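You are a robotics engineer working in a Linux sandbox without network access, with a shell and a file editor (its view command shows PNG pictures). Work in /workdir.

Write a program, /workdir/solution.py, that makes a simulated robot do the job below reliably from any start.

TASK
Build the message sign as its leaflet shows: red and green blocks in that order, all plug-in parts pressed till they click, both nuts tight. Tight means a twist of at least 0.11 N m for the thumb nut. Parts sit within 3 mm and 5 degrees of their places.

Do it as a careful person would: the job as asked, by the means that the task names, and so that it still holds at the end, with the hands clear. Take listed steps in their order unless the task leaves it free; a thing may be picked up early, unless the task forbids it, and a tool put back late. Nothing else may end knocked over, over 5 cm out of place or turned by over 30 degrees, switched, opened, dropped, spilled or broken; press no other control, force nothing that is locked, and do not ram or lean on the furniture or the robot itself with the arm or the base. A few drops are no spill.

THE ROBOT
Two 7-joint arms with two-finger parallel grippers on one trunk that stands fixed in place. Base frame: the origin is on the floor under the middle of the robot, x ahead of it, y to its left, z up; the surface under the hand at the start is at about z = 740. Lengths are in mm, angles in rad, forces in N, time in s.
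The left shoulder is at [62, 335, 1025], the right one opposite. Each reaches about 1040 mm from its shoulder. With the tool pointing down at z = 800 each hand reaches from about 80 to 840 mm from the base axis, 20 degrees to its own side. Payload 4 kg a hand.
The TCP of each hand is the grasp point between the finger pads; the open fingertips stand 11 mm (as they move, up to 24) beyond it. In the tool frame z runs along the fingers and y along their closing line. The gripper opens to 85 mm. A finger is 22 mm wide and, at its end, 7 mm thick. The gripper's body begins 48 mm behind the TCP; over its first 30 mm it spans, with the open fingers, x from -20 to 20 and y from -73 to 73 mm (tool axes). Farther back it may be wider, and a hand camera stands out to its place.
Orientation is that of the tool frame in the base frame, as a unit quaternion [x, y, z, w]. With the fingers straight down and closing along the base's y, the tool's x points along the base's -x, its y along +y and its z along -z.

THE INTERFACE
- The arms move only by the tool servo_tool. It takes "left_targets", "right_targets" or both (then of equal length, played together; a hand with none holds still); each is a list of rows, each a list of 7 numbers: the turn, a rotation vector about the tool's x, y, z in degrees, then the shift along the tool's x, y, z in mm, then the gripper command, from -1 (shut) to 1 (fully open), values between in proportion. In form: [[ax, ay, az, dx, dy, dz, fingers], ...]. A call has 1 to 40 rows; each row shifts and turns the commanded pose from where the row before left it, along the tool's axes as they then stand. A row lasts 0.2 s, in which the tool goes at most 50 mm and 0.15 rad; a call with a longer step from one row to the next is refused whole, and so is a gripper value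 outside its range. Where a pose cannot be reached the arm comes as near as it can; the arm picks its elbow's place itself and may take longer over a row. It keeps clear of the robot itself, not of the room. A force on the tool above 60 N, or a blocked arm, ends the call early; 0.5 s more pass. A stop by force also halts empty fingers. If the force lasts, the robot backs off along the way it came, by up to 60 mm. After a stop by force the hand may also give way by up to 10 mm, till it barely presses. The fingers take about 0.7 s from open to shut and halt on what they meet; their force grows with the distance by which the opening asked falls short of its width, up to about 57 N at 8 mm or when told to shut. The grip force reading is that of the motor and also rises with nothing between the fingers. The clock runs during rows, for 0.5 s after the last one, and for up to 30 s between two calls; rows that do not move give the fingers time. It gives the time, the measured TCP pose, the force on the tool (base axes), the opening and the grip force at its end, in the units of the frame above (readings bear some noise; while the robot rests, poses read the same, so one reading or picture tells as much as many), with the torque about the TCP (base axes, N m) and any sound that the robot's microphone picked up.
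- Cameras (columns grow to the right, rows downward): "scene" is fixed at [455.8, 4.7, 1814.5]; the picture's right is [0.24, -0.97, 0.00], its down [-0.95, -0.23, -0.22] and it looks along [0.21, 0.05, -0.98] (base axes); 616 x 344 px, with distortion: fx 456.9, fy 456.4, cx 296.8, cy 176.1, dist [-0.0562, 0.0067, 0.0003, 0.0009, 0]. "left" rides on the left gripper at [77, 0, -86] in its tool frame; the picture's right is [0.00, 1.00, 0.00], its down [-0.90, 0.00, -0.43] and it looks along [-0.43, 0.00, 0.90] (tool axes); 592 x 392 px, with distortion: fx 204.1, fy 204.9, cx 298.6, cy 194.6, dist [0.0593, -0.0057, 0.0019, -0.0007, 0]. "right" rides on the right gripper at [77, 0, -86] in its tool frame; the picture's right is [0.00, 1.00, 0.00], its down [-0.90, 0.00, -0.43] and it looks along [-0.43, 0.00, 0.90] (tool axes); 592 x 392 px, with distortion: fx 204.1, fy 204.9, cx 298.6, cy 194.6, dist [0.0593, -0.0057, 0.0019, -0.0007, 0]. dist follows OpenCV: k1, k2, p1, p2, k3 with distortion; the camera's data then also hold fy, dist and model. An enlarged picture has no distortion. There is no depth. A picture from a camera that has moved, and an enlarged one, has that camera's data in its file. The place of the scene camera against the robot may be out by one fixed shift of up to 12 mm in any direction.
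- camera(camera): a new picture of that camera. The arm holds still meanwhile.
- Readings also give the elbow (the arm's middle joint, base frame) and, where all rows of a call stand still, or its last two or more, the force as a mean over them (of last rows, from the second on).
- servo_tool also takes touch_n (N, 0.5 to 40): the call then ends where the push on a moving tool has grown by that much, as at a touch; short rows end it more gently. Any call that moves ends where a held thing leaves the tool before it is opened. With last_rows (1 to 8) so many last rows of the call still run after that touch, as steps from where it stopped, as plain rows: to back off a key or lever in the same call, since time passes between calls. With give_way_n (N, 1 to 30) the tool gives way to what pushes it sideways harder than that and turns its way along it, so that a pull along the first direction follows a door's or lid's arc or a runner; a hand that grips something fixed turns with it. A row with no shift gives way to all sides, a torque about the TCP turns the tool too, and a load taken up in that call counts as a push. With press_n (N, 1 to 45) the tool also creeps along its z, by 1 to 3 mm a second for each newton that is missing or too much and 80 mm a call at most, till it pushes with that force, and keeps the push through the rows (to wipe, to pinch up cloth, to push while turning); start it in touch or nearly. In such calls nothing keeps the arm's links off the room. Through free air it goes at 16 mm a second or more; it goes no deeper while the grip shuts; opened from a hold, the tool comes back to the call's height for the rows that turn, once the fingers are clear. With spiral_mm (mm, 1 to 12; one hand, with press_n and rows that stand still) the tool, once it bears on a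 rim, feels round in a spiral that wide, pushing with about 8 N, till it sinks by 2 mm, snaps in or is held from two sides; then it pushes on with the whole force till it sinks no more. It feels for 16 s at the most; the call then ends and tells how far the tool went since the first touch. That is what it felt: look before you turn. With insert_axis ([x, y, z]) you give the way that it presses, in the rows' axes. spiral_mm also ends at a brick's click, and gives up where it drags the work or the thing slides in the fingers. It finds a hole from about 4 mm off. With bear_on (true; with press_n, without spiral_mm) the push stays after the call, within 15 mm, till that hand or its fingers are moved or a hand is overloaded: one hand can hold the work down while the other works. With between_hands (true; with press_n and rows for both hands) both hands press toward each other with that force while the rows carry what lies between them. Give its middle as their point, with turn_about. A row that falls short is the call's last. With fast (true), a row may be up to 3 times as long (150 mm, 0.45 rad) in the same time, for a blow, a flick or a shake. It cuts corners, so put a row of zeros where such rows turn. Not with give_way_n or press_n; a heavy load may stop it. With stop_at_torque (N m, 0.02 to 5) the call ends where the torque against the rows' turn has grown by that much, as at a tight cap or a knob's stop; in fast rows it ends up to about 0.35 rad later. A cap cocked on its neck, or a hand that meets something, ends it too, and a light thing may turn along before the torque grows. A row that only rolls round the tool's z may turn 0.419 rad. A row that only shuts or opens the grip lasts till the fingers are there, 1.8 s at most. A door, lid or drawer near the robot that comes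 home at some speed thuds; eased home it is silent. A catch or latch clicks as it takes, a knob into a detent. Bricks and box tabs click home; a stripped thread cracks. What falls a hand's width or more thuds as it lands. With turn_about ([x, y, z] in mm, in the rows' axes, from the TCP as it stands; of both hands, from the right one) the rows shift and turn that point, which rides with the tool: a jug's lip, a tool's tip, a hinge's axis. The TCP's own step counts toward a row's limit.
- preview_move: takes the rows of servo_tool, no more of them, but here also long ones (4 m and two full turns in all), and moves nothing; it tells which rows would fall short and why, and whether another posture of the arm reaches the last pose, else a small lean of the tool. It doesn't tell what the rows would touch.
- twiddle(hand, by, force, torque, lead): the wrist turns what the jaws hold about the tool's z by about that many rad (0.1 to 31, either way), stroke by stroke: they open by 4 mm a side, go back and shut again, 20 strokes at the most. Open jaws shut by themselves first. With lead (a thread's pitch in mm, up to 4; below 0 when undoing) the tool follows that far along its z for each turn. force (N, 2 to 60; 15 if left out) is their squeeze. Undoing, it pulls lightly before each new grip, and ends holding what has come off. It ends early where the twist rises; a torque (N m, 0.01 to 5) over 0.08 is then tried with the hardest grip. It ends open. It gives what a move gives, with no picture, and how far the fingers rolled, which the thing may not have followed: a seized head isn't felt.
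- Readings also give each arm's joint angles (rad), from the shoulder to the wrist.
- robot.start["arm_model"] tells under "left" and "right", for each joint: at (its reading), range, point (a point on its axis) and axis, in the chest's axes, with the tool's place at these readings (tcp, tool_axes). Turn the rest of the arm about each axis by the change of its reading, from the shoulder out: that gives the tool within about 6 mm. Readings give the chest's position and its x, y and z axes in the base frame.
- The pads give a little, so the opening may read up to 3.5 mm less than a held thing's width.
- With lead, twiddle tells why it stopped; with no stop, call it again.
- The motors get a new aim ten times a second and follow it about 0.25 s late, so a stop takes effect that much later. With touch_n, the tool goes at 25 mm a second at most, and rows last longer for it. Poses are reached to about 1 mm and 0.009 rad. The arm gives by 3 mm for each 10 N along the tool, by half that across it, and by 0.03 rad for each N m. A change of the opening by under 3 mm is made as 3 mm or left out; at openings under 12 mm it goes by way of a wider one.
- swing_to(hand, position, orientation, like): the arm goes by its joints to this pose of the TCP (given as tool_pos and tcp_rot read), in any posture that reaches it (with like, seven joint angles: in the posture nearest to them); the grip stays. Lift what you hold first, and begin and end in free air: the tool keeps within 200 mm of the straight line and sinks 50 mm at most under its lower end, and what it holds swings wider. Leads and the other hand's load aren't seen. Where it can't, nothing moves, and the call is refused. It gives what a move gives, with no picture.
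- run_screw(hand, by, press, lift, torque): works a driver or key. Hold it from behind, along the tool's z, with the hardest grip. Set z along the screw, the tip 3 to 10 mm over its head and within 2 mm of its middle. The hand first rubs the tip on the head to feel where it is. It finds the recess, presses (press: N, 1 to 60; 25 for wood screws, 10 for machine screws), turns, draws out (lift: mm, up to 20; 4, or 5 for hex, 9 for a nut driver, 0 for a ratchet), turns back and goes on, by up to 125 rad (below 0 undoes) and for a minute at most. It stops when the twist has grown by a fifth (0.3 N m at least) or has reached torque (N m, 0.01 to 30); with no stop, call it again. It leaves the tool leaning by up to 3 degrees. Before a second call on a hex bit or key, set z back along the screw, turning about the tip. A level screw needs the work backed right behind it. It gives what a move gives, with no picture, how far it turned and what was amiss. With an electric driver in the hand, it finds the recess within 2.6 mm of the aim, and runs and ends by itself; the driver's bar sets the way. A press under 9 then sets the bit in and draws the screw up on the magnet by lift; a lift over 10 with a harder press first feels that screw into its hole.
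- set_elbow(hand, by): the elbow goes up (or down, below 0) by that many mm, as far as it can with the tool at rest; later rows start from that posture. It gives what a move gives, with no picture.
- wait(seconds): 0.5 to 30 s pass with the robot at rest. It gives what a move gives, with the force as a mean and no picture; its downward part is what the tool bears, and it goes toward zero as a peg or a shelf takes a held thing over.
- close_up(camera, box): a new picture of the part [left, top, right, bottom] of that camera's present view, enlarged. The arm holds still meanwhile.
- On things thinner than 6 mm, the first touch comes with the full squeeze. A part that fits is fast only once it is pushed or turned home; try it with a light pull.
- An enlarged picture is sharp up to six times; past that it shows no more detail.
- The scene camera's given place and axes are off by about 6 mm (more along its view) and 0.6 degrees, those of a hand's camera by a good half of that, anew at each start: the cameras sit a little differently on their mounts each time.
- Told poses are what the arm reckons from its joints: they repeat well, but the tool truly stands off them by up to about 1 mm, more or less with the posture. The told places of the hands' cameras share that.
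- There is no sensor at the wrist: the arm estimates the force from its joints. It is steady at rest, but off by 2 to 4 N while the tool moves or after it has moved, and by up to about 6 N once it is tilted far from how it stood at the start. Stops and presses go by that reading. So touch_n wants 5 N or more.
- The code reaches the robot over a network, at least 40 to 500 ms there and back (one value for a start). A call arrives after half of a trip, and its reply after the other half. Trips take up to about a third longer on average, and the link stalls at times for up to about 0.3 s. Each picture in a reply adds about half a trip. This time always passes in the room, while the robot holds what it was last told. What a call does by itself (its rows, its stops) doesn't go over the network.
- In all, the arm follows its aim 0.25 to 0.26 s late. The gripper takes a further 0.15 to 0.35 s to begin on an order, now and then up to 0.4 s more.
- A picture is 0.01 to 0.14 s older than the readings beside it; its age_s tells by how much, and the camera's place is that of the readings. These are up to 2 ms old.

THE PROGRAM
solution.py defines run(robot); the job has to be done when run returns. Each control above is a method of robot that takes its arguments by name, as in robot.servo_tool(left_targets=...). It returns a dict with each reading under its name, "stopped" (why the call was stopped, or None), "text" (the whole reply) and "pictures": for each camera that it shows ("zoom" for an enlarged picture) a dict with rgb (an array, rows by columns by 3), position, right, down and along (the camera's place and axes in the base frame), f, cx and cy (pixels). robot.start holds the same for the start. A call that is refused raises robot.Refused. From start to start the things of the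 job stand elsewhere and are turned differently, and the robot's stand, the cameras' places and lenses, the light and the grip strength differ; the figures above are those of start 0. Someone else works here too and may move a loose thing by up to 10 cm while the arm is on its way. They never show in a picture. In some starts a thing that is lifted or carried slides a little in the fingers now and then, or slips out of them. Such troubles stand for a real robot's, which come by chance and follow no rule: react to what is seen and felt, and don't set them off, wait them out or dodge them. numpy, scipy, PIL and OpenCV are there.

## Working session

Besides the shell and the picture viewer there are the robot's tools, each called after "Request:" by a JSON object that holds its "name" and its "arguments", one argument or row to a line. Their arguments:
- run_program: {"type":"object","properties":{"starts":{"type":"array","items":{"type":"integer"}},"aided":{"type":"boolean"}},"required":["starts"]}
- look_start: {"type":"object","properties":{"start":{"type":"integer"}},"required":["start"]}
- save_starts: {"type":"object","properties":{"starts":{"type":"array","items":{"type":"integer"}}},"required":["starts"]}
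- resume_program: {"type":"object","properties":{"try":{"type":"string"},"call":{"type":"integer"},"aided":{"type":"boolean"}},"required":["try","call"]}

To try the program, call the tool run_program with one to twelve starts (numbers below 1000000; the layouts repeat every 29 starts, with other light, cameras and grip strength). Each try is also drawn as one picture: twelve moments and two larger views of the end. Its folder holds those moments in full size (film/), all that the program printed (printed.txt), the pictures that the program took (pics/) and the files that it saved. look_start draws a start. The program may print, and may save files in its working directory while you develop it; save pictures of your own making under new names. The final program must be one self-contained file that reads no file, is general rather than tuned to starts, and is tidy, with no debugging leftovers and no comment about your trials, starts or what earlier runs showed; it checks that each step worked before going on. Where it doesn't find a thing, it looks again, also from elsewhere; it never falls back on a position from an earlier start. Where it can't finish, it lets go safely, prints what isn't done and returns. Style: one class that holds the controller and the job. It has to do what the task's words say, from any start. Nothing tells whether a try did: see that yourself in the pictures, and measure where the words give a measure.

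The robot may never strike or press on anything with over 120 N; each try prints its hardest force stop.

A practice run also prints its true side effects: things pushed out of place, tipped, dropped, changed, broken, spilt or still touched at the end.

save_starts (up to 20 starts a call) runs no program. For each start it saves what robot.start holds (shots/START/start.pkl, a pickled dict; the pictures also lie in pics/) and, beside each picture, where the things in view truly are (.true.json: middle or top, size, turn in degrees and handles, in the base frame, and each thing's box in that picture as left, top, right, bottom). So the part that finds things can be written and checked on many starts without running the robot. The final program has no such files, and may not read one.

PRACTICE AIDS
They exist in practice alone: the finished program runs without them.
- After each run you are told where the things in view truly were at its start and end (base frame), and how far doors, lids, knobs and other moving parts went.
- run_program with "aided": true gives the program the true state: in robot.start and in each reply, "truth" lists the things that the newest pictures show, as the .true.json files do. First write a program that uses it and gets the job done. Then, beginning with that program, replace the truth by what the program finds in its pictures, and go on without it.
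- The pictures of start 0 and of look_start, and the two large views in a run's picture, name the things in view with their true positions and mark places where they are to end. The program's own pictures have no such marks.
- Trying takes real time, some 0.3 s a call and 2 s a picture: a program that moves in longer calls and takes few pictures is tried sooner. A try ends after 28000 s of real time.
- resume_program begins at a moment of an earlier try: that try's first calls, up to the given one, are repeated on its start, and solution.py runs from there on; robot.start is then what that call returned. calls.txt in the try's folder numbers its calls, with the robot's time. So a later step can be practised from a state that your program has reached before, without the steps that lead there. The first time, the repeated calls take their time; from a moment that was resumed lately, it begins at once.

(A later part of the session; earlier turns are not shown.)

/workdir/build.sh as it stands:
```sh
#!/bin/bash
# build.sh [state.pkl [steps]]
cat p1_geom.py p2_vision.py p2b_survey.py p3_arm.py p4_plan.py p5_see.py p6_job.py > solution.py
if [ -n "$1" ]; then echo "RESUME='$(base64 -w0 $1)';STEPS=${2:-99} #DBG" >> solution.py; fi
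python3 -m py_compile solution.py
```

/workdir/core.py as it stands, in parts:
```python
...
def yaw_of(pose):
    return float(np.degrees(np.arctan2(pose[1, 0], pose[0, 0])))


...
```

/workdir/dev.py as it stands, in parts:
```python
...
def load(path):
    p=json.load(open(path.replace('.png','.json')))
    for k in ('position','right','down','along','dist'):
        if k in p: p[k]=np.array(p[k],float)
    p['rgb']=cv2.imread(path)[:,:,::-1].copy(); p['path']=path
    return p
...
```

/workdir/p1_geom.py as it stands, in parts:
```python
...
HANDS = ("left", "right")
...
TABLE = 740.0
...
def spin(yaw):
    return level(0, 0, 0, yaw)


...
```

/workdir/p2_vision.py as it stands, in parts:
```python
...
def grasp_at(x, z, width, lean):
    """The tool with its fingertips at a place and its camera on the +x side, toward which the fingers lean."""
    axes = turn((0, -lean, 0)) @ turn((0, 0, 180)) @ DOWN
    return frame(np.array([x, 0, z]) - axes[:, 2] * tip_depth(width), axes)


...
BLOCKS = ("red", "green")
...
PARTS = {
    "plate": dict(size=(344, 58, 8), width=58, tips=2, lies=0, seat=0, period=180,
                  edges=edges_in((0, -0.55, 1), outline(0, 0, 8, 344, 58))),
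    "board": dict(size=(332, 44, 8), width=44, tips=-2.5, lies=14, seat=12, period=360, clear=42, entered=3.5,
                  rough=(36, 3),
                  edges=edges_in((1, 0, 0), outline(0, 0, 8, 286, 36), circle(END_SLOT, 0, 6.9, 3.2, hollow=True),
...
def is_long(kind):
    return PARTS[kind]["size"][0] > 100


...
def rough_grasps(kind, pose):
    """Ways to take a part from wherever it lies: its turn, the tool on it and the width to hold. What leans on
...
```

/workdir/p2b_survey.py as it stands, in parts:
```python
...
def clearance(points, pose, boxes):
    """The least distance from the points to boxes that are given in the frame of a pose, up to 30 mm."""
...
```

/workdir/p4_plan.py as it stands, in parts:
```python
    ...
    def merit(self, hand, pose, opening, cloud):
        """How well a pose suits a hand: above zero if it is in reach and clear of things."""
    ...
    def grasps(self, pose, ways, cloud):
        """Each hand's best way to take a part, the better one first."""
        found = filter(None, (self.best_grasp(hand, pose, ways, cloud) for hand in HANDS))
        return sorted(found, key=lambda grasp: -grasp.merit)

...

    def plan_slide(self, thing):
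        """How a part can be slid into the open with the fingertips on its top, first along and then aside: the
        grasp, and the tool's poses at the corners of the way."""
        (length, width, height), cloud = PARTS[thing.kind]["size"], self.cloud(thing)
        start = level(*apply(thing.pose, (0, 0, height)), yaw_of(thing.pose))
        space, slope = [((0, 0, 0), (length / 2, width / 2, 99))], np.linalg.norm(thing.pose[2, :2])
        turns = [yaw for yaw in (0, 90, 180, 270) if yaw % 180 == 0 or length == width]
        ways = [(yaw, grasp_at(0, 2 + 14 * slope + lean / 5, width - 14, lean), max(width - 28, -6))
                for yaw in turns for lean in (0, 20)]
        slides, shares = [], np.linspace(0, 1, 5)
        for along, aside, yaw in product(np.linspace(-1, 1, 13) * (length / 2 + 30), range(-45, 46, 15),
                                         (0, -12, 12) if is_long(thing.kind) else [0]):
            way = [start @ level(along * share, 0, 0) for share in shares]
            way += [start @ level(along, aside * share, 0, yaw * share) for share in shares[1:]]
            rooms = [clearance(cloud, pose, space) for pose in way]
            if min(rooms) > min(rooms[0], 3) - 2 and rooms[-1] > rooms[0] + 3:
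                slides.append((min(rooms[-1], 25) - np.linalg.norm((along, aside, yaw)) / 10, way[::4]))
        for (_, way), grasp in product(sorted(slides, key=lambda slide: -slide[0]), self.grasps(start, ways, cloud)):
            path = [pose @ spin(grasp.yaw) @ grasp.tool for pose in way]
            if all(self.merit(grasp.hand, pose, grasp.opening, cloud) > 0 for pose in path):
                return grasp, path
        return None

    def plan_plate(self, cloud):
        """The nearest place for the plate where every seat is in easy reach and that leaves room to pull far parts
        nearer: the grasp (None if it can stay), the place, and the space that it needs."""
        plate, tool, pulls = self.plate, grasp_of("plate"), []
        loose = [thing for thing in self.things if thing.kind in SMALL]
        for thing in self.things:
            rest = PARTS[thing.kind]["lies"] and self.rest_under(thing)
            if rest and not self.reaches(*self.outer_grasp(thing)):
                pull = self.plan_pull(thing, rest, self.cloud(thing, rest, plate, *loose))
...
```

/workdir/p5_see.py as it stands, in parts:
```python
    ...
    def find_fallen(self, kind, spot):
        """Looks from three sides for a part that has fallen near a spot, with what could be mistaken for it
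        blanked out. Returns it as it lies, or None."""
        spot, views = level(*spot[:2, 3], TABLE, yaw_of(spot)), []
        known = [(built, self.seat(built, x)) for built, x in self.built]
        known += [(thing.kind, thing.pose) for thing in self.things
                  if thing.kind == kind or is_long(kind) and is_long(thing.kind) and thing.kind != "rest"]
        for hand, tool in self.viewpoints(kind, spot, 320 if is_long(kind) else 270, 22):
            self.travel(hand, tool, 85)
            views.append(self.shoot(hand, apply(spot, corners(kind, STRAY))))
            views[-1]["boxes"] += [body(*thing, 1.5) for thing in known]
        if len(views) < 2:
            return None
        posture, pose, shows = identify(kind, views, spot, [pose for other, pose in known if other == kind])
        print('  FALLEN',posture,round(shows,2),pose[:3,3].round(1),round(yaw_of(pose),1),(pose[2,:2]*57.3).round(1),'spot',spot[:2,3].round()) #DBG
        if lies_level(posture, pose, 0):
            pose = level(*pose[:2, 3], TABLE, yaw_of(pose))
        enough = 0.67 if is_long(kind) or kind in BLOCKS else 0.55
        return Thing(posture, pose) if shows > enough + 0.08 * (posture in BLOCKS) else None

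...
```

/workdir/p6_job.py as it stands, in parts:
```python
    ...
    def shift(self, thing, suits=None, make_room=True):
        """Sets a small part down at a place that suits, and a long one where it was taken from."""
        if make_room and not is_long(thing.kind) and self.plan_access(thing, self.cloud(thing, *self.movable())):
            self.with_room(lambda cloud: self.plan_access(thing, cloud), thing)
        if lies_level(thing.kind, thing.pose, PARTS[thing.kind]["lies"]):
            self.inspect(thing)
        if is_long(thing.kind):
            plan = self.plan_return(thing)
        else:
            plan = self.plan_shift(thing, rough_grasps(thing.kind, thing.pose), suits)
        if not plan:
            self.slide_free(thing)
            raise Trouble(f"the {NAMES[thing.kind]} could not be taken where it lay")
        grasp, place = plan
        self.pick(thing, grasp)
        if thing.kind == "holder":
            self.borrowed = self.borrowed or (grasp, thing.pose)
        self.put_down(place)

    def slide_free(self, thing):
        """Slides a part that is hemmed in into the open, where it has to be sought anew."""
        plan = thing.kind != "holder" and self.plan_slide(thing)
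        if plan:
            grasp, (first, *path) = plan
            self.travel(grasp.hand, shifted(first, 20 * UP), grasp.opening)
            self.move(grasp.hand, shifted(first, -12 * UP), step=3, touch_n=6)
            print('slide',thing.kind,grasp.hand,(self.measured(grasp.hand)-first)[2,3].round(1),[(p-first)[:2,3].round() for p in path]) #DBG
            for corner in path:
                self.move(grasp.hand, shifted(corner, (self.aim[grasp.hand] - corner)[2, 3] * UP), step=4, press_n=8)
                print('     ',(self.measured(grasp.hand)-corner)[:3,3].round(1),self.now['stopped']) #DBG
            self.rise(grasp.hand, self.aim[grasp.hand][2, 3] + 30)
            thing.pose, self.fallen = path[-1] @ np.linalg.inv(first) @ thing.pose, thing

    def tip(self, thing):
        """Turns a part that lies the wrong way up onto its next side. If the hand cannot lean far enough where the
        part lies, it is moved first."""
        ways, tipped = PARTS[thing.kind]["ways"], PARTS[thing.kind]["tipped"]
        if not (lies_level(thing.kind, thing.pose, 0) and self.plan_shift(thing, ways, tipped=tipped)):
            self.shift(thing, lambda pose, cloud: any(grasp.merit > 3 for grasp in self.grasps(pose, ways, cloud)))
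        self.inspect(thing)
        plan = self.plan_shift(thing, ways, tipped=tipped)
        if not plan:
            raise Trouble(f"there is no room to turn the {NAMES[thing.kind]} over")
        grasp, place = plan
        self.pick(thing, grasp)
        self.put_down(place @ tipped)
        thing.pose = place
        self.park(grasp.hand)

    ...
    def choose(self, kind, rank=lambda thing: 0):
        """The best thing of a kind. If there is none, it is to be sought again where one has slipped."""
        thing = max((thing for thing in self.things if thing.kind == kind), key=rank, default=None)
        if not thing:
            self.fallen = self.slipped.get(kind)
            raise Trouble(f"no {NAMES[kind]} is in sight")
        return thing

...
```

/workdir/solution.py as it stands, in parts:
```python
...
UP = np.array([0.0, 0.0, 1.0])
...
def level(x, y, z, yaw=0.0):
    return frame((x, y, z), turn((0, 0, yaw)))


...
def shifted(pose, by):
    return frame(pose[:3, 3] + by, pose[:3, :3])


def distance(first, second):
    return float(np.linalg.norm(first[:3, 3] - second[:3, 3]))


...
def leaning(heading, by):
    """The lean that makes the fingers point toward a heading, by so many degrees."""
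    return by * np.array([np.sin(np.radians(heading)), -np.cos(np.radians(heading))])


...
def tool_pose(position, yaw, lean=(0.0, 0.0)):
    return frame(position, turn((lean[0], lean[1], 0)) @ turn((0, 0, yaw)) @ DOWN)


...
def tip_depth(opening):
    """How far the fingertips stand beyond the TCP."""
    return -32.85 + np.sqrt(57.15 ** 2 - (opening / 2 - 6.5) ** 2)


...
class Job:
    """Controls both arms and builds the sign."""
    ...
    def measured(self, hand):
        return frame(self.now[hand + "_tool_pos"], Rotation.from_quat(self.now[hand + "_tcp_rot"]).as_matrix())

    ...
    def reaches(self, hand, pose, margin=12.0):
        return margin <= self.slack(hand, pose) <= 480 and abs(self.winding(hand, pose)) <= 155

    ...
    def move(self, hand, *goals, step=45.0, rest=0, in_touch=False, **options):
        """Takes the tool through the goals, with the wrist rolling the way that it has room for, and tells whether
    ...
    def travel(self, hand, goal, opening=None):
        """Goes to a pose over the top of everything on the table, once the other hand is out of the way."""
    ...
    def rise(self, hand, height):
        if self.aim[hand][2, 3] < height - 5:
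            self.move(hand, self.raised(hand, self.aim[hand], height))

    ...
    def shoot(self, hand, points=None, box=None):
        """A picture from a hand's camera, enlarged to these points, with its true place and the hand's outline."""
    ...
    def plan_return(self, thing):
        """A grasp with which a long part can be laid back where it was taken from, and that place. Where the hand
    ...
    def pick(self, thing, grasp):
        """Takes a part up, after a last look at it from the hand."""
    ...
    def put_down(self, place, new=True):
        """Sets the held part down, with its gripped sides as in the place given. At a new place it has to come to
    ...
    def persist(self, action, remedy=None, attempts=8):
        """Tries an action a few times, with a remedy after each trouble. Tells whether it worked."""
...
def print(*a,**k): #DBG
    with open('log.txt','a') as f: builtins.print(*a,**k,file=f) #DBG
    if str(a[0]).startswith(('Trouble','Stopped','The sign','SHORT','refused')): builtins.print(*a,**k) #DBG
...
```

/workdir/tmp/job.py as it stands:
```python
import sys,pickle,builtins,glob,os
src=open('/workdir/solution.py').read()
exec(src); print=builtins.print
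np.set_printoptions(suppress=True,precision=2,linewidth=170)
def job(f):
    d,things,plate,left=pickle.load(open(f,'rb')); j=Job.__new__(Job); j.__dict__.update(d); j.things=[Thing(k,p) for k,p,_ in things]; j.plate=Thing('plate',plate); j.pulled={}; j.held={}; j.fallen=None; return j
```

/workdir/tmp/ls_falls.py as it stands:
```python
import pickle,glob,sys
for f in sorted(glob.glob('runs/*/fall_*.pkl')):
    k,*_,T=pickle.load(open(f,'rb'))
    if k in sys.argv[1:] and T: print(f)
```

View /workdir/runs/079_start150/film.png

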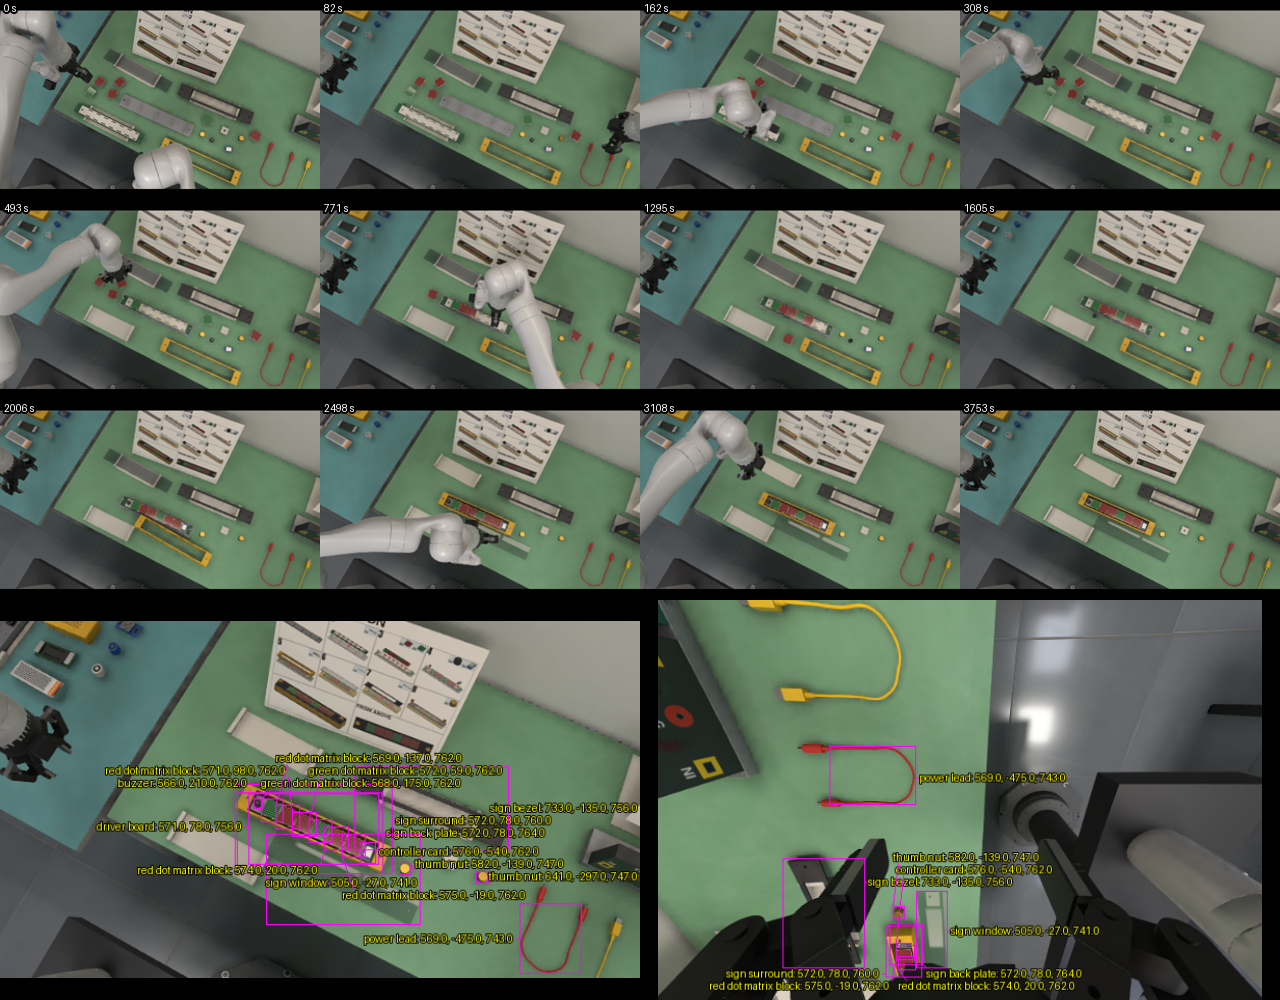

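```bash
cd /workdir && ./build.sh runs/076_start150/state_1058.pkl && cat >> solution.py <<'EOF'
def r(self):
    pose=level(509.5,90.8,740,90.8)
    def where(hand):
        self.shoot(hand)
        t=[t for t in self.robot.truth if 'window' in t['name']]
        return t[0] if t else None
    for hand,opening,lean,press,step in (('left',38,(0,0),8,4),('left',38,(0,0),3,4),('left',38,(0,0),20,4),('left',38,(0,0),8,1.5),('left',0,(0,0),8,4),('left',38,leaning(-90,25),8,4),('left',38,leaning(90,25),8,4),('right',38,(0,0),8,4),('right',38,(0,0),8,4),('left',38,(0,0),8,4)):
        top=pose[:3,3]+3*UP
        t=tool_pose((0,0,0),-90 if hand=='left' else 90,lean); first=shifted(t,top+(2+np.linalg.norm(lean)/5)*UP-t[:3,2]*tip_depth(opening))
        self.travel(hand,shifted(first,20*UP),opening+0.01)
        self.move(hand,shifted(first,-12*UP),step=3,touch_n=6)
        f0=self.now[hand+'_ft_force']; z0=(self.measured(hand)-first)[2,3]
        self.move(hand,shifted(self.aim[hand],(0,-20,0)),step=step,press_n=press)
        f1=self.now[hand+'_ft_force']; m=(self.measured(hand)-first)[:3,3]
        self.rise(hand,self.aim[hand][2,3]+60)
        w=where(hand)
        print(hand,opening,np.round(lean),press,step,'z0',z0.round(1),f0,f1,m.round(1),w and w['middle'],w and w.get('turn'))
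        if w: pose=level(*w['middle'][:2],740,90.8)
Job.run=r
EOF
python3 - <<'EOF'
import json,glob
f=glob.glob('/workdir/shots/*/pics/*scene.true.json')[0]; d=json.load(open(f)); print(str(d)[:400])
EOF
```

```text
{'time_s': 0.0, 'things': [{'name': 'sign back plate', 'centre': [679.0, -19.0, 764.0], 'size': [344.0, 58.0, 48.0], 'yaw': -93.0, 'tilt': 0, 'foot_top_z': [740.0, 788.0], 'box': [245, 118, 358, 207]}, {'name': 'driver board', 'centre': [501.0, 181.0, 758.0], 'size': [332.0, 44.0, 8.0], 'yaw': -89.0, 'tilt': 0, 'foot_top_z': [754.0, 762.0], 'box': [232, 211, 343, 313]}, {'name': 'sign surround', '
```

```bash
cd /workdir && sed -i "s/w\['middle'\]/w['centre']/g; s/w.get('turn')/w.get('yaw')/" solution.py && python3 -m py_compile solution.py
```

```text
(no output)
```

Request:
{"name": "resume_program", "arguments": {
  "try": "076_start150",
  "call": 1058,
  "aided": true
}}

```text
start 150: the program ran to its end; ended at 2390 s after 94 calls; force stops 0; side effects: none; picture: runs/080_start150/film.png
truly, at the start (base frame, mm): sign back plate middle [570.0, 77.0, 764.0], turned -88.0 degrees; driver board middle [444.0, 245.0, 758.0], turned -89.0 degrees; sign surround middle [473.0, -174.0, 752.0], turned -88.0 degrees; sign window middle [719.0, 249.0, 755.0], turned -94.0 degrees; sign bezel middle [733.0, -135.0, 756.0], turned -87.0 degrees; green dot matrix block middle [531.0, 391.0, 747.0], turned -101.0 degrees; red dot matrix block middle [567.0, 296.0, 747.0], turned 107.0 degrees; red dot matrix block middle [679.0, -349.0, 747.0], turned 173.0 degrees; green dot matrix block middle [649.0, -133.0, 747.0], turned -58.0 degrees; red dot matrix block middle [593.0, 378.0, 747.0], turned 89.0 degrees; red dot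 matrix block middle [631.0, 295.0, 747.0], turned 69.0 degrees; controller card middle [573.0, -266.0, 747.0], turned 17.0 degrees; buzzer middle [577.0, -187.0, 748.0], turned -32.0 degrees; thumb nut middle [641.0, -297.0, 747.0], turned 96.0 degrees; thumb nut middle [581.0, -139.0, 747.0], turned 157.0 degrees; parts rest middle [444.0, 245.0, 747.0], turned -89.0 degrees
truly, at the end (base frame, mm): sign back plate middle [571.0, 78.0, 764.0], turned -88.0 degrees; driver board middle [571.0, 78.0, 756.0], turned -88.0 degrees; sign surround middle [571.0, 78.0, 760.0], turned -88.0 degrees; sign window middle [510.0, 85.0, 741.0], turned -89.0 degrees; sign bezel middle [733.0, -135.0, 756.0], turned -87.0 degrees; green dot matrix block middle [568.0, 175.0, 762.0], turned -88.0 degrees; red dot matrix block middle [573.0, 20.0, 762.0], turned -88.0 degrees; red dot matrix block middle [574.0, -19.0, 762.0], turned 92.0 degrees; green dot matrix block middle [571.0, 59.0, 762.0], turned -88.0 degrees; red dot matrix block middle [570.0, 98.0, 762.0], turned -88.0 degrees; red dot matrix block middle [569.0, 136.0, 762.0], turned 92.0 degrees; controller card middle [575.0, -54.0, 762.0], turned 92.0 degrees; thumb nut middle [641.0, -297.0, 747.0], turned 96.0 degrees; thumb nut middle [582.0, -139.0, 747.0], turned 157.0 degrees; parts rest middle [442.0, 245.0, 747.0], turned -90.0 degrees; parts rest middle [719.0, 249.0, 747.0], turned -94.0 degrees
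SHORT left  [ 0.9 -0.2 -7.4] 0.3032258504587459 204 [0.504, 0.742, -0.028, 1.552, 0.021, 0.848, -2.112] [310.9, 198.1, 1335.0] [0.5, -0.8, -0.3] []
SHORT right  [-0.4 -0.4 -4.5] 0.1985081808125851 125 [0.703, 0.895, -0.033, 1.203, 0.031, 1.047, -2.309] [314.0, -121.8, 1288.0] [1.1, 1.7, 2.0] []
```

```bash
cd /workdir && cat runs/080_start150/log.txt | cut -c1-220
```

```text
left 38 [0 0] 8 4 z0 16.2 [-0.9, 0.0, -1.2] [-3.1, 0.8, 1.9] [ -0.8 -19.9   2.1] [509.0, 89.0, 743.0] -89.0
left 38 [0 0] 3 4 z0 4.6 [-0.8, -1.1, -0.5] [-3.7, 1.3, 2.2] [ -0.2 -20.   -0.3] [509.0, 89.0, 743.0] -89.0
SHORT left  [ 0.9 -0.2 -7.4] 0.3032258504587459 204 [0.504, 0.742, -0.028, 1.552, 0.021, 0.848, -2.112] [310.9, 198.1, 1335.0] [0.5, -0.8, -0.3] []
left 38 [0 0] 20 4 z0 17.1 [-0.3, 0.3, 1.3] [-6.9, 7.6, 16.5] [  0.3 -16.6  -2.4] [510.0, 86.0, 741.0] -89.0
left 38 [0 0] 8 1.5 z0 -1.7 [-1.6, -1.1, 1.4] [-5.8, 7.9, 9.1] [ -0.5 -14.5  -1.9] [510.0, 86.0, 741.0] -89.0
left 0 [0 0] 8 4 z0 -2.0 [0.6, 0.1, 1.2] [0.2, 3.4, 7.9] [  2.2 -17.9  -2.1] [510.0, 86.0, 741.0] -89.0
left 38 [-25.  -0.] 8 4 z0 -0.1 [-2.4, 0.2, 0.5] [-3.2, 4.6, 1.7] [ -0.7 -19.5  -1. ] [510.0, 86.0, 741.0] -89.0
left 38 [25. -0.] 8 4 z0 -2.6 [0.0, -0.1, 1.7] [-6.2, 8.3, 14.3] [  0.3 -12.1  -2.7] [510.0, 86.0, 741.0] -89.0
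right 38 [0 0] 8 4 z0 16.0 [0.3, 1.5, 1.6] [-1.9, 3.0, 3.0] [ -0.5 -19.6   6.8] [510.0, 86.0, 741.0] -89.0
SHORT right  [-0.4 -0.4 -4.5] 0.1985081808125851 125 [0.703, 0.895, -0.033, 1.203, 0.031, 1.047, -2.309] [314.0, -121.8, 1288.0] [1.1, 1.7, 2.0] []
right 38 [0 0] 8 4 z0 -2.5 [-1.2, 2.7, 2.7] [-1.4, 7.3, 8.1] [ -0.9 -15.1  -2.6] [510.0, 85.0, 741.0] -89.0
left 38 [0 0] 8 4 z0 -1.9 [0.4, -0.9, 1.2] [-1.6, 4.0, 6.6] [ -0.1 -16.7  -2.1] [510.0, 85.0, 741.0] -89.0
```

```bash
cd /workdir && for b in 034 043 048 053 057 069 075; do for d in runs/${b}_*; do grep -h "slipped" $d/log.txt $d/printed.txt 2>/dev/null | sort -u | sed "s/^/$b /"; done; done | cut -d' ' -f2- | sort | uniq -c | sort -rn; ls -d runs/0{34,43,48,53,57,69,75}_* | wc -l; grep -l "slipped" runs/0[0-3]*/log.txt 2>/dev/null | wc -l; cat tmp/exp_drop.py
```

```text
      7 Trouble: the red block slipped.
      6 Trouble: the thumb nut slipped.
      6 Trouble: the green block slipped.
      3 Trouble: the surround slipped.
      2 Trouble: the window slipped.
      2 Trouble: the driver board slipped.
      1 Trouble: the buzzer slipped.
      1 Trouble: the back plate slipped.
      1 Looking again: the window slipped.
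      1 Looking again: the thumb nut slipped.
72
4

import pickle as _pk
_carry,_find=Job.carry,Job.find_fallen
TIMES=1
def carry(self,hand,pose):
    kind=self.held[hand].kind; key=(len(self.built),); D=self.__dict__.setdefault('D',{})
    rng=self.__dict__.setdefault('rng',np.random.default_rng(int(self.now['clock']*1000)%9973))
    if D.get(key,0)<TIMES+(kind=='nut') and not self.fallen and kind not in SKIP:
        D[key]=D.get(key,0)+1
        self.park(HANDS[hand=='left']); self.rise(hand,CRUISE)
        goal=self.raised(hand,pose@np.linalg.inv(self.hold[hand]),CRUISE); a=self.aim[hand]
        roll=np.degrees(self.now[hand+'_joint angles'][6])*self.roll_sign[hand]-self.winding(hand,goal)+self.bearing(hand,goal)-self.bearing(hand,a)
        rows,_=self.rows_to(hand,a,goal,45,roll); n=int(rng.integers(1,len(rows)+1)); rows=rows[:n]
        for r in rows[-2:]: r[6]=min(1,(self.gap+14)/42.5-1)
        self.now=self.robot.servo_tool(**{hand+'_targets':rows}); self.aim[hand]=self.measured(hand); self.fingers[hand]=rows[-1][6]
        print('INJECT',kind,n); self.lose(hand)
    _carry(self,hand,pose)
def find(self,kind,spot):
    n=self.robot.count; views=[]; shoot=self.shoot
    def keep(*a,**k): v=shoot(*a,**k); views.append(v); return v
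    self.shoot=keep
    try: r=_find(self,kind,spot)
    finally: del self.shoot
    T=self.robot.truth; T=T.get('things',T) if isinstance(T,dict) else T
    w={'card':'controller','nut':'thumb'}.get(kind,kind); T=[t for t in T or [] if w in t['name'] and 'holder' not in t['name']]
    T=sorted(T,key=lambda t:np.linalg.norm(np.subtract(t['centre'][:2],spot[:2,3])))[:2]
    print('  TRUTH',[(t['centre'],t['size']) for t in T],'found mid',r and apply(r.pose,(0,0,PARTS[r.kind]['size'][2]/2)).round(1))
    others=[t.pose for t in self.things if t.kind==kind]+[self.seat(kind,x) for b,x in self.built if b==kind]
    _pk.dump((kind,spot,[{k:v for k,v in w.items()} for w in views],others,T),open(f'fall_{n}.pkl','wb'))
    return r
Job.carry,Job.find_fallen=carry,find
SKIP=('holder','plate')
```

```bash
cd /workdir && cat > tmp/e1.py <<'EOF'
s=open('p4_plan.py').read()
a=s.index('    def plan_slide'); b=s.index('    def plan_plate')
s=s[:a]+'''    def plan_push(self, thing):
        """The shortest push along the table after which a part that is hemmed in can be taken: the grasp, which has
        the fingers behind the part, and the tool's first and last pose."""
        kind, cloud = thing.kind, self.cloud(thing)
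        length, width, _ = PARTS[kind]["size"]
        start, space = level(*thing.pose[:2, 3], TABLE, yaw_of(thing.pose)), [((0, 0, 0), (length / 2, width / 2, 99))]
        for reach, yaw in product(range(40, 251, 30), range(0, 360, 180 if is_long(kind) else 90)):
            way = [shifted(start, (start @ spin(yaw))[:3, 0] * reach * share) for share in np.linspace(0, 1, 8)]
            rooms = [clearance(cloud, pose, space) for pose in way]
            if min(rooms) > min(rooms[0], 3) - 2 and self.grasps(way[-2], rough_grasps(kind, way[-2]), cloud):
                behind = level(-16 - (width if yaw % 180 else length) / 2, 0, 0)
                for hand, roll in product(HANDS, (90, -90, 0, 180)):
                    path = [pose @ spin(yaw) @ behind @ spin(roll) @ grasp_at(0, 1, 14, 0) for pose in way]
                    if all(self.merit(hand, pose, 14, cloud) > 0 for pose in path):
                        return hand, path[0], path[-1]
        return None

'''+s[b:]
s=s.replace('''can be taken: the grasp, which has
        the fingers behind the part, and the tool's first and last pose."""''','''can be taken: the hand, and the
        tool's first and last pose."""''')
open('p4_plan.py','w').write(s)
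s=open('p6_job.py').read()
a=s.index('    def slide_free'); b=s.index('    def tip(self')
s=s[:a]+'''    def push_free(self, thing):
        """Pushes a part that is hemmed in into the open, where it has to be sought anew."""
        plan = thing.kind != "holder" and self.plan_push(thing)
        if plan:
            hand, first, last = plan
            self.travel(hand, shifted(first, 45 * UP), 14)
            if self.move(hand, first, step=3, touch_n=10):
                self.move(hand, last, step=5, touch_n=15)
            print('push',thing.kind,hand,(last-first)[:2,3].round(),(self.measured(hand)-last)[:3,3].round(1),self.now['stopped']) #DBG
            thing.pose, self.fallen = shifted(thing.pose, (self.aim[hand] - first)[:3, 3] * (1, 1, 0)), thing
            self.rise(hand, self.aim[hand][2, 3] + 45)

'''+s[b:]
s=s.replace('self.slide_free(thing)','self.push_free(thing)')
open('p6_job.py','w').write(s)
EOF
python3 tmp/e1.py; sed -i 's/behind = level(-16 - /behind = level(-20 - /' p4_plan.py; ./build.sh; cat > tmp/sl2.py <<'EOF'
exec(open('tmp/job.py').read())
import time
j=job('runs/078_start150/state_36.pkl')
w=j.choose('window'); w.pose=level(509.4,90.8,740,90.8)
t=time.time(); p=j.plan_push(w); print(time.time()-t)
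if p: print(p[0],[(q[:3,3].round(),round(yaw_of(q))) for q in p[1:]])
EOF
./px tmp/sl2.py
```

```text
1.9756526947021484
left [(array([507., 283., 765.]), 1), (array([509., 123., 765.]), 1)]
```

```bash
cd /workdir && ./build.sh runs/076_start150/state_1058.pkl 2 && tail -4 runs/078_start150/solution.py >> solution.py && cat tmp/exp_drop.py >> solution.py && cat >> solution.py <<'EOF'

TIMES=4
Job.persist.__defaults__=(None,9)
EOF
python3 -m py_compile solution.py
```

```text
(no output)
```

Request:
{"name": "resume_program", "arguments": {
  "try": "076_start150",
  "call": 1058,
  "aided": true
}}

```text
start 150: the program ran to its end; ended at 3542 s after 356 calls; force stops 0; side effects: none; picture: runs/081_start150/film.png
truly, at the start (base frame, mm): sign back plate middle [570.0, 77.0, 764.0], turned -88.0 degrees; driver board middle [444.0, 245.0, 758.0], turned -89.0 degrees; sign surround middle [473.0, -174.0, 752.0], turned -88.0 degrees; sign window middle [719.0, 249.0, 755.0], turned -94.0 degrees; sign bezel middle [733.0, -135.0, 756.0], turned -87.0 degrees; green dot matrix block middle [531.0, 391.0, 747.0], turned -101.0 degrees; red dot matrix block middle [567.0, 296.0, 747.0], turned 107.0 degrees; red dot matrix block middle [679.0, -349.0, 747.0], turned 173.0 degrees; green dot matrix block middle [649.0, -133.0, 747.0], turned -58.0 degrees; red dot matrix block middle [593.0, 378.0, 747.0], turned 89.0 degrees; red dot matrix block middle [631.0, 295.0, 747.0], turned 69.0 degrees; controller card middle [573.0, -266.0, 747.0], turned 17.0 degrees; buzzer middle [577.0, -187.0, 748.0], turned -32.0 degrees; thumb nut middle [641.0, -297.0, 747.0], turned 96.0 degrees; thumb nut middle [581.0, -139.0, 747.0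], turned 157.0 degrees; parts rest middle [444.0, 245.0, 747.0], turned -89.0 degrees
truly, at the end (base frame, mm): sign back plate middle [570.0, 79.0, 764.0], turned -89.0 degrees; driver board middle [569.0, 79.0, 756.0], turned -89.0 degrees; sign surround middle [570.0, 79.0, 760.0], turned -89.0 degrees; sign window middle [510.0, 10.0, 741.0], turned -90.0 degrees; sign bezel middle [733.0, -135.0, 756.0], turned -87.0 degrees; green dot matrix block middle [567.0, 176.0, 762.0], turned -89.0 degrees; red dot matrix block middle [571.0, 21.0, 762.0], turned -89.0 degrees; red dot matrix block middle [572.0, -18.0, 762.0], turned 91.0 degrees; green dot matrix block middle [570.0, 59.0, 762.0], turned -89.0 degrees; red dot matrix block middle [569.0, 98.0, 762.0], turned -88.0 degrees; red dot matrix block middle [568.0, 137.0, 762.0], turned 91.0 degrees; controller card middle [573.0, -53.0, 762.0], turned 92.0 degrees; buzzer middle [566.0, 211.0, 762.0], turned -64.0 degrees; thumb nut middle [641.0, -297.0, 747.0], turned 96.0 degrees; thumb nut middle [582.0, -139.0, 747.0], turned 157.0 degrees; power lead middle [569.0, -475.0, 743.0]
Trouble: the window does not lie as it should.
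Trouble: the window could not be taken where it lay.
Trouble: the window does not lie as it should.
Trouble: the window does not lie as it should.
Trouble: the window does not lie as it should.
Trouble: the window could not be taken where it lay.
Trouble: the window could not be taken where it lay.
Trouble: the window could not be taken where it lay.
Trouble: the window does not lie as it should.
Trouble: the window could not be taken where it lay.
Trouble: the window could not be taken where it lay.
Trouble: the window could not be taken where it lay.
Trouble: the window does not lie as it should.
Trouble: the window could not be taken where it lay.
Trouble: the window could not be taken where it lay.
Trouble: the window could not be taken where it lay.
Trouble: the window does not lie as it should.
Trouble: the window could not be taken where it lay.
Trouble: the window could not be taken where it lay.
Trouble: the window could not be taken where it lay.
Trouble: the window does not lie as it should.
Trouble: the window could not be taken where it lay.
Trouble: the window could not be taken where it lay.
Trouble: the window could not be taken where it lay.
Trouble: the window does not lie as it should.
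Stopped. Not fitted: window, bezel.
```

```bash
cd /workdir; grep -vE "postures|locate|stock" runs/081_start150/log.txt | cut -c1-170 | head -90
```

```text
== step window 0 t 2261 call 0
Trouble: the window does not lie as it should.
  FALLEN window 0.83 [509.6  90.6 739.9] 90.8 [0. 0.] spot [509.  92.]
  TRUTH [([509.0, 89.0, 743.0], [344.0, 58.0, 3.0])] found mid [509.6  90.6 741.5]
push window left [   2. -160.] [0.3 0.3 1.9] None
Trouble: the window could not be taken where it lay.
  FALLEN window 0.46 [510.7  47.  740. ] 90.9 [ 0. -0.] spot [512. -69.]
  TRUTH [([510.0, 63.0, 741.0], [344.0, 58.0, 3.0])] found mid None
== step window 0 t 2385 call 36
Trouble: the window does not lie as it should.
  FALLEN window 0.32 [ 741.8 -305.3  761.6] 92.7 [-3.2 -2. ] spot [ 749. -418.]
  TRUTH [([510.0, 63.0, 741.0], [344.0, 58.0, 3.0])] found mid None
== step window 0 t 2454 call 60
Trouble: the window does not lie as it should.
  FALLEN window 0.24 [ 740.5 -304.7  762. ] 92.3 [-2.1  1.6] spot [ 772. -416.]
  TRUTH [([510.0, 63.0, 741.0], [344.0, 58.0, 3.0])] found mid None
== step window 0 t 2525 call 84
Trouble: the window does not lie as it should.
  FALLEN window 0.85 [510.5  64.  739.9] 90.8 [0. 0.] spot [509.  64.]
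  TRUTH [([510.0, 63.0, 741.0], [344.0, 58.0, 3.0])] found mid [510.5  64.  741.5]
push window left [   2. -130.] [0.7 0.4 2.1] None
Trouble: the window could not be taken where it lay.
  FALLEN window 0.77 [510.9  59.9 739.7] 90.7 [ 0.2 -0. ] spot [512. -66.]
  TRUTH [([510.0, 59.0, 741.0], [344.0, 58.0, 3.0])] found mid [510.9  59.9 741.5]
push window left [   2. -130.] [-0.2 -0.1  1.9] None
Trouble: the window could not be taken where it lay.
  FALLEN window 0.77 [510.8  55.9 739.8] 90.7 [ 0.6 -0.1] spot [512. -70.]
  TRUTH [([510.0, 57.0, 741.0], [344.0, 58.0, 3.0])] found mid [510.8  55.9 741.5]
push window left [   2. -130.] [0.  0.8 2. ] None
Trouble: the window could not be taken where it lay.
== step window 0 t 2727 call 138
Trouble: the window does not lie as it should.
  FALLEN window 0.85 [510.8  55.3 739.9] 90.7 [-0. -0.] spot [506.  49.]
  TRUTH [([510.0, 54.0, 741.0], [344.0, 58.0, 3.0])] found mid [510.8  55.3 741.5]
push window left [   2. -130.] [0.1 0.6 1.8] None
Trouble: the window could not be taken where it lay.
  FALLEN window 0.72 [510.9  49.3 739.8] 90.6 [ 0.2 -0.3] spot [512. -75.]
  TRUTH [([510.0, 48.0, 741.0], [344.0, 58.0, 3.0])] found mid [510.9  49.3 741.5]
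push window left [   1. -130.] [0.  0.6 1.9] None
Trouble: the window could not be taken where it lay.
  FALLEN window 0.7 [510.7  42.1 740.6] 90.5 [ 0.4 -0.9] spot [512. -81.]
  TRUTH [([510.0, 42.0, 741.0], [344.0, 58.0, 3.0])] found mid [510.7  42.1 741.5]
push window left [   1. -100.] [0.3 1.  2. ] None
Trouble: the window could not be taken where it lay.
== step window 0 t 2927 call 192
Trouble: the window does not lie as it should.
  FALLEN window 0.86 [510.4  41.7 739.7] 90.4 [ 0. -0.] spot [516.  44.]
  TRUTH [([510.0, 40.0, 741.0], [344.0, 58.0, 3.0])] found mid [510.4  41.7 741.5]
push window left [   1. -100.] [ 0.2 -0.   2. ] None
Trouble: the window could not be taken where it lay.
  FALLEN window 0.76 [510.9  36.9 739.8] 90.5 [ 0. -0.] spot [511. -58.]
  TRUTH [([510.0, 36.0, 741.0], [344.0, 58.0, 3.0])] found mid [510.9  36.9 741.5]
push window left [   1. -100.] [0.3 1.  1.9] None
Trouble: the window could not be taken where it lay.
  FALLEN window 0.79 [510.   34.1 739.9] 90.4 [-0. -0.] spot [512. -63.]
  TRUTH [([510.0, 34.0, 741.0], [344.0, 58.0, 3.0])] found mid [510.   34.1 741.5]
push window left [   1. -100.] [0.2 0.6 2.1] None
Trouble: the window could not be taken where it lay.
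== step window 0 t 3121 call 246
Trouble: the window does not lie as it should.
  FALLEN window 0.73 [510.4  31.  739.8] 90.5 [ 0. -0.] spot [509.  34.]
  TRUTH [([510.0, 30.0, 741.0], [344.0, 58.0, 3.0])] found mid [510.4  31.  741.5]
push window left [   1. -100.] [0.1 0.3 1.9] None
Trouble: the window could not be taken where it lay.
  FALLEN window 0.8 [510.9  28.9 739.9] 90.4 [ 0. -0.] spot [511. -69.]
  TRUTH [([510.0, 28.0, 741.0], [344.0, 58.0, 3.0])] found mid [510.9  28.9 741.5]
push window left [   1. -100.] [0.8 1.3 1.9] None
Trouble: the window could not be taken where it lay.
  FALLEN window 0.84 [510.8  22.9 740.1] 90.3 [0. 0.] spot [512. -71.]
  TRUTH [([510.0, 22.0, 741.0], [344.0, 58.0, 3.0])] found mid [510.8  22.9 741.5]
push window left [   1. -100.] [0.  0.4 2. ] None
Trouble: the window could not be taken where it lay.
== step window 0 t 3329 call 300
Trouble: the window does not lie as it should.
  FALLEN window 0.82 [510.7  19.5 739.7] 90.3 [ 0. -0.] spot [509.  14.]
  TRUTH [([510.0, 19.0, 741.0], [344.0, 58.0, 3.0])] found mid [510.7  19.5 741.5]
push window left [  0. -70.] [0.1 0.9 2. ] None
Trouble: the window could not be taken where it lay.
  FALLEN window 0.83 [511.1  16.8 740. ] 90.3 [ 0. -0.] spot [511. -50.]
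  TRUTH [([510.0, 16.0, 741.0], [344.0, 58.0, 3.0])] found mid [511.1  16.8 741.5]
push window left [  0. -70.] [0.2 1.  1.8] None
Trouble: the window could not be taken where it lay.
  FALLEN window 0.77 [511.5  13.4 739.8] 90.3 [ 0. -0.] spot [512. -53.]
  TRUTH [([511.0, 12.0, 741.0], [344.0, 58.0, 3.0])] found mid [511.5  13.4 741.5]
push window left [  0. -70.] [0.4 1.  1.9] None
Trouble: the window could not be taken where it lay.
== step window 0 t 3529 call 354
Trouble: the window does not lie as it should.
Stopped. Not fitted: window, bezel.
```

```bash
cd /workdir && ./build.sh runs/076_start150/state_1058.pkl && cat >> solution.py <<'EOF'
def r(self):
    pose=level(509.5,90.8,740,90.8); hand='left'
    def where(hand):
        self.shoot(hand)
        t=[t for t in self.robot.truth if 'window' in t['name']]
        return t[0] if t else None
    for roll,aside,tips,lean,by in ((0,-12,1,0,40),(0,-12,-0.5,0,40),(180,-12,0.5,0,40),(90,0,-1,0,40),(0,-12,1,15,40),(0,-12,0,0,60)):
        first=pose@spin(180)@level(-20-172,aside,0)@spin(roll)@grasp_at(0,tips,14,lean)
        if not self.reaches(hand,first): print('skip',roll); continue
        last=shifted(first,-pose[:3,0]*by)
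        self.travel(hand,shifted(first,45*UP),14)
        self.move(hand,first,step=3,touch_n=10); a=(self.measured(hand)-first)[:3,3]; f0=self.now[hand+'_ft_force']
        self.move(hand,last,step=5,touch_n=15); b=(self.measured(hand)-last)[:3,3]; f1=self.now[hand+'_ft_force']; st=self.now['stopped']
        self.rise(hand,self.aim[hand][2,3]+60)
        w=where(hand)
        print(roll,aside,tips,lean,by,first[:3,3].round(),a.round(1),f0,b.round(1),f1,st,w and w['centre'],w and w['yaw'])
        if w: pose=level(*w['centre'][:2],740,w['yaw']+180)
    thing=self.choose('window'); thing.pose=pose
    self.things=[t for t in self.things if t.kind!='rest' or distance(t.pose,level(509,90,740))>20]
    plan=self.plan_return(thing); print(plan and plan[0].hand)
    if plan:
        try:
            self.pick(thing,plan[0]); self.put_down(plan[1]); print(where(plan[0].hand))
        except Trouble as e: print('Trouble',e)
Job.run=r
EOF
```

```text
(no output)
```

Request:
{"name": "resume_program", "arguments": {
  "try": "076_start150",
  "call": 1058,
  "aided": true
}}

```text
start 150: the program ran to its end; ended at 2360 s after 58 calls; force stops 0; side effects: none; picture: runs/082_start150/film.png
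truly, at the start (base frame, mm): sign back plate middle [570.0, 77.0, 764.0], turned -88.0 degrees; driver board middle [444.0, 245.0, 758.0], turned -89.0 degrees; sign surround middle [473.0, -174.0, 752.0], turned -88.0 degrees; sign window middle [719.0, 249.0, 755.0], turned -94.0 degrees; sign bezel middle [733.0, -135.0, 756.0], turned -87.0 degrees; green dot matrix block middle [531.0, 391.0, 747.0], turned -101.0 degrees; red dot matrix block middle [567.0, 296.0, 747.0], turned 107.0 degrees; red dot matrix block middle [679.0, -349.0, 747.0], turned 173.0 degrees; green dot matrix block middle [649.0, -133.0, 747.0], turned -58.0 degrees; red dot matrix block middle [593.0, 378.0, 747.0], turned 89.0 degrees; red dot matrix block middle [631.0, 295.0, 747.0], turned 69.0 degrees; controller card middle [573.0, -266.0, 747.0], turned 17.0 degrees; buzzer middle [577.0, -187.0, 748.0], turned -32.0 degrees; thumb nut middle [641.0, -297.0, 747.0], turned 96.0 degrees; thumb nut middle [581.0, -139.0, 747.0], turned 157.0 degrees; parts rest middle [444.0, 245.0, 747.0], turned -89.0 degrees
truly, at the end (base frame, mm): sign back plate middle [569.0, 79.0, 764.0], turned -89.0 degrees; driver board middle [569.0, 79.0, 756.0], turned -88.0 degrees; sign surround middle [570.0, 79.0, 760.0], turned -89.0 degrees; sign window middle [721.0, 250.0, 755.0], turned -94.0 degrees; sign bezel middle [733.0, -135.0, 756.0], turned -87.0 degrees; green dot matrix block middle [567.0, 176.0, 762.0], turned -89.0 degrees; red dot matrix block middle [571.0, 21.0, 762.0], turned -88.0 degrees; red dot matrix block middle [572.0, -18.0, 762.0], turned 92.0 degrees; green dot matrix block middle [570.0, 59.0, 762.0], turned -88.0 degrees; red dot matrix block middle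 [569.0, 98.0, 762.0], turned -88.0 degrees; red dot matrix block middle [568.0, 137.0, 762.0], turned 92.0 degrees; controller card middle [573.0, -53.0, 762.0], turned 92.0 degrees; buzzer middle [566.0, 211.0, 762.0], turned -64.0 degrees; thumb nut middle [641.0, -297.0, 747.0], turned 96.0 degrees; thumb nut middle [582.0, -139.0, 747.0], turned 157.0 degrees; parts rest middle [719.0, 249.0, 747.0], turned -94.0 degrees
```

```bash
cd /workdir; cat runs/082_start150/log.txt | cut -c1-220
```

```text
0 -12 1 0 40 [495. 283. 765.] [0.3 0.4 0.1] [1.0, -2.5, 0.4] [0.2 0.1 0.3] [0.2, -0.7, 0.4] None [510.0, 60.0, 741.0] -89.0
0 -12 -0.5 0 40 [495. 252. 764.] [0.1 0.  0.3] [0.6, -0.9, 4.0] [-0.2  1.7  0.4] [0.9, 2.7, 3.3] None [511.0, 28.0, 741.0] -88.0
180 -12 0.5 0 40 [492. 219. 765.] [-0.3  0.3 -0.2] [1.1, -0.8, 1.0] [ 0.1 -0.1 -0.2] [0.9, -0.4, -0.1] None [513.0, -3.0, 741.0] -88.0
90 0 -1 0 40 [506. 189. 763.] [ 0.2 -0.3  1.3] [-0.6, -1.0, 4.3] [-0.1  0.8  1. ] [0.4, 2.2, 3.8] None [513.0, -37.0, 741.0] -88.0
0 -12 1 15 40 [494. 161. 764.] [ 0.4 -0.   1.8] [1.7, 1.0, 4.4] [0.7 1.8 2. ] [0.5, 5.5, 7.4] None [514.0, -54.0, 741.0] -88.0
0 -12 0 0 60 [495. 137. 764.] [0.2 0.  0.1] [0.9, -1.7, 0.1] [0.4 0.1 0.7] [0.0, 0.7, -0.2] None [516.0, -105.0, 741.0] -88.0
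left
pick window left 9.7 0 [ 0.4 -0.2  0.4] None
  taken 0.97 [ 0.38  0.15 -0.  ] [0.   0.   0.14]
  held 0.96 [ 0.03  0.03 -0.2 ] [ 0.02  0.2  -0.05] [0.96, 0.97, 0.76, 0.51]
  put window -0.4 0.3
{'name': 'sign window', 'centre': [721.0, 250.0, 755.0], 'size': [344.0, 58.0, 3.0], 'yaw': -94.0, 'tilt': 0, 'foot_top_z': [754.0, 757.0]}
```

```bash
cd /workdir && cat > tmp/e1.py <<'EOF'
import sys; sys.path.insert(0,'.')
s=open('p4_plan.py').read()
old=s[s.index('                behind = level(-20'):s.index('                    if all(self.merit(hand, pose, 14')]
s=s.replace(old,'''                behind = -20 - (width if yaw % 180 else length) / 2
                for aside, roll, hand in product((0, -12, 12), (0, 180), HANDS):
                    path = [pose @ spin(yaw) @ level(behind, aside, 0, roll) @ grasp_at(0, 0.6, 14, 0) for pose in way]
''')
s=s.replace('''The shortest push along the table after which a part that is hemmed in can be taken: the hand, and the
        tool's first and last pose.''','''The shortest push along the table, with the fingers' narrow sides, after which a part that is hemmed in
        can be taken: the hand, and the tool's first and last pose.''')
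open('p4_plan.py','w').write(s)
s=open('p5_see.py').read()
old='''        enough = 0.67 if is_long(kind) or kind in BLOCKS else 0.55
'''
assert old in s
s=s.replace(old,'''        enough = 0.67 if is_long(kind) or kind in BLOCKS or posture == "toppled nut" else 0.55
''')
open('p5_see.py','w').write(s)
EOF
python3 tmp/e1.py; ./build.sh; ./px tmp/sl2.py; cat tmp/g5.py; python3 tmp/ls_falls.py window 2>&1 | head -20; ls runs/076_start146/ | head -40
```

```text
2.7982633113861084
left [(array([ 500., -101.,  765.]), 91), (array([497., 149., 765.]), 91)]
exec(open('tmp/job.py').read())
import time,re
L=[]
for f in sys.argv[1:]:
    kind,spot,views,others,T=pickle.load(open(f,'rb'))
    if not T: continue
    n=int(re.findall(r'fall_(\d+)',f)[0]); S=[s for s in glob.glob(os.path.dirname(f)+'/state_*.pkl') if int(re.findall(r'state_(\d+)',s)[0])<=n]
    if S:
        j=job(max(S,key=lambda s:int(re.findall(r'state_(\d+)',s)[0])))
        known=[(b,j.seat(b,x)) for b,x in j.built]+[(t.kind,t.pose) for t in j.things if t.kind!=kind and is_long(kind) and is_long(t.kind) and t.kind!='rest']
        for v in views: v['boxes']=v['boxes'][:6]+[body(*t,1.5) for t in known]
    spot=level(*spot[:2,3],TABLE,yaw_of(spot)); t=time.time()
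    print=lambda *a: L.append(a)
    k,pose,ag=identify(kind,views,spot,others)
    mid=apply(pose,(0,0,PARTS[k]['size'][2]/2)); T=sorted(T,key=lambda t:np.linalg.norm(mid-t['centre']))
    builtins.print(f[5:],k,round(ag,2),'err',round(np.linalg.norm(mid-T[0]['centre']),1),'tilt',round(np.degrees(np.arccos(min(1,pose[2,2])))),'T',(T[0]['centre'][2],T[0].get('tilt')),[a for _,a,_ in L[-1][1]],round(time.time()-t),flush=True)
runs/056_start101/fall_436.pkl
runs/056_start101/fall_454.pkl
runs/056_start101/fall_474.pkl
runs/056_start102/fall_502.pkl
runs/056_start106/fall_434.pkl
runs/056_start106/fall_451.pkl
runs/056_start106/fall_462.pkl
runs/076_start143/fall_912.pkl
runs/076_start145/fall_822.pkl
runs/076_start146/fall_863.pkl
runs/076_start146/fall_895.pkl
runs/076_start146/fall_925.pkl
runs/076_start146/fall_955.pkl
runs/076_start146/fall_985.pkl
runs/076_start150/fall_1028.pkl
runs/076_start150/fall_1034.pkl
runs/081_start150/fall_0.pkl
runs/081_start150/fall_107.pkl
runs/081_start150/fall_11.pkl
runs/081_start150/fall_138.pkl
calls.txt
fall_149.pkl
fall_178.pkl
fall_256.pkl
fall_346.pkl
fall_429.pkl
fall_493.pkl
fall_576.pkl
fall_608.pkl
fall_679.pkl
fall_743.pkl
fall_804.pkl
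fall_81.pkl
fall_863.pkl
fall_895.pkl
fall_925.pkl
fall_955.pkl
fall_985.pkl
film.png
log.txt
printed.txt
solution.py
state_1009.pkl
state_106.pkl
state_132.pkl
state_205.pkl
state_237.pkl
state_298.pkl
state_330.pkl
state_386.pkl
state_413.pkl
state_454.pkl
state_477.pkl
state_535.pkl
state_560.pkl
state_62.pkl
state_632.pkl
state_66.pkl
state_661.pkl
state_706.pkl
```

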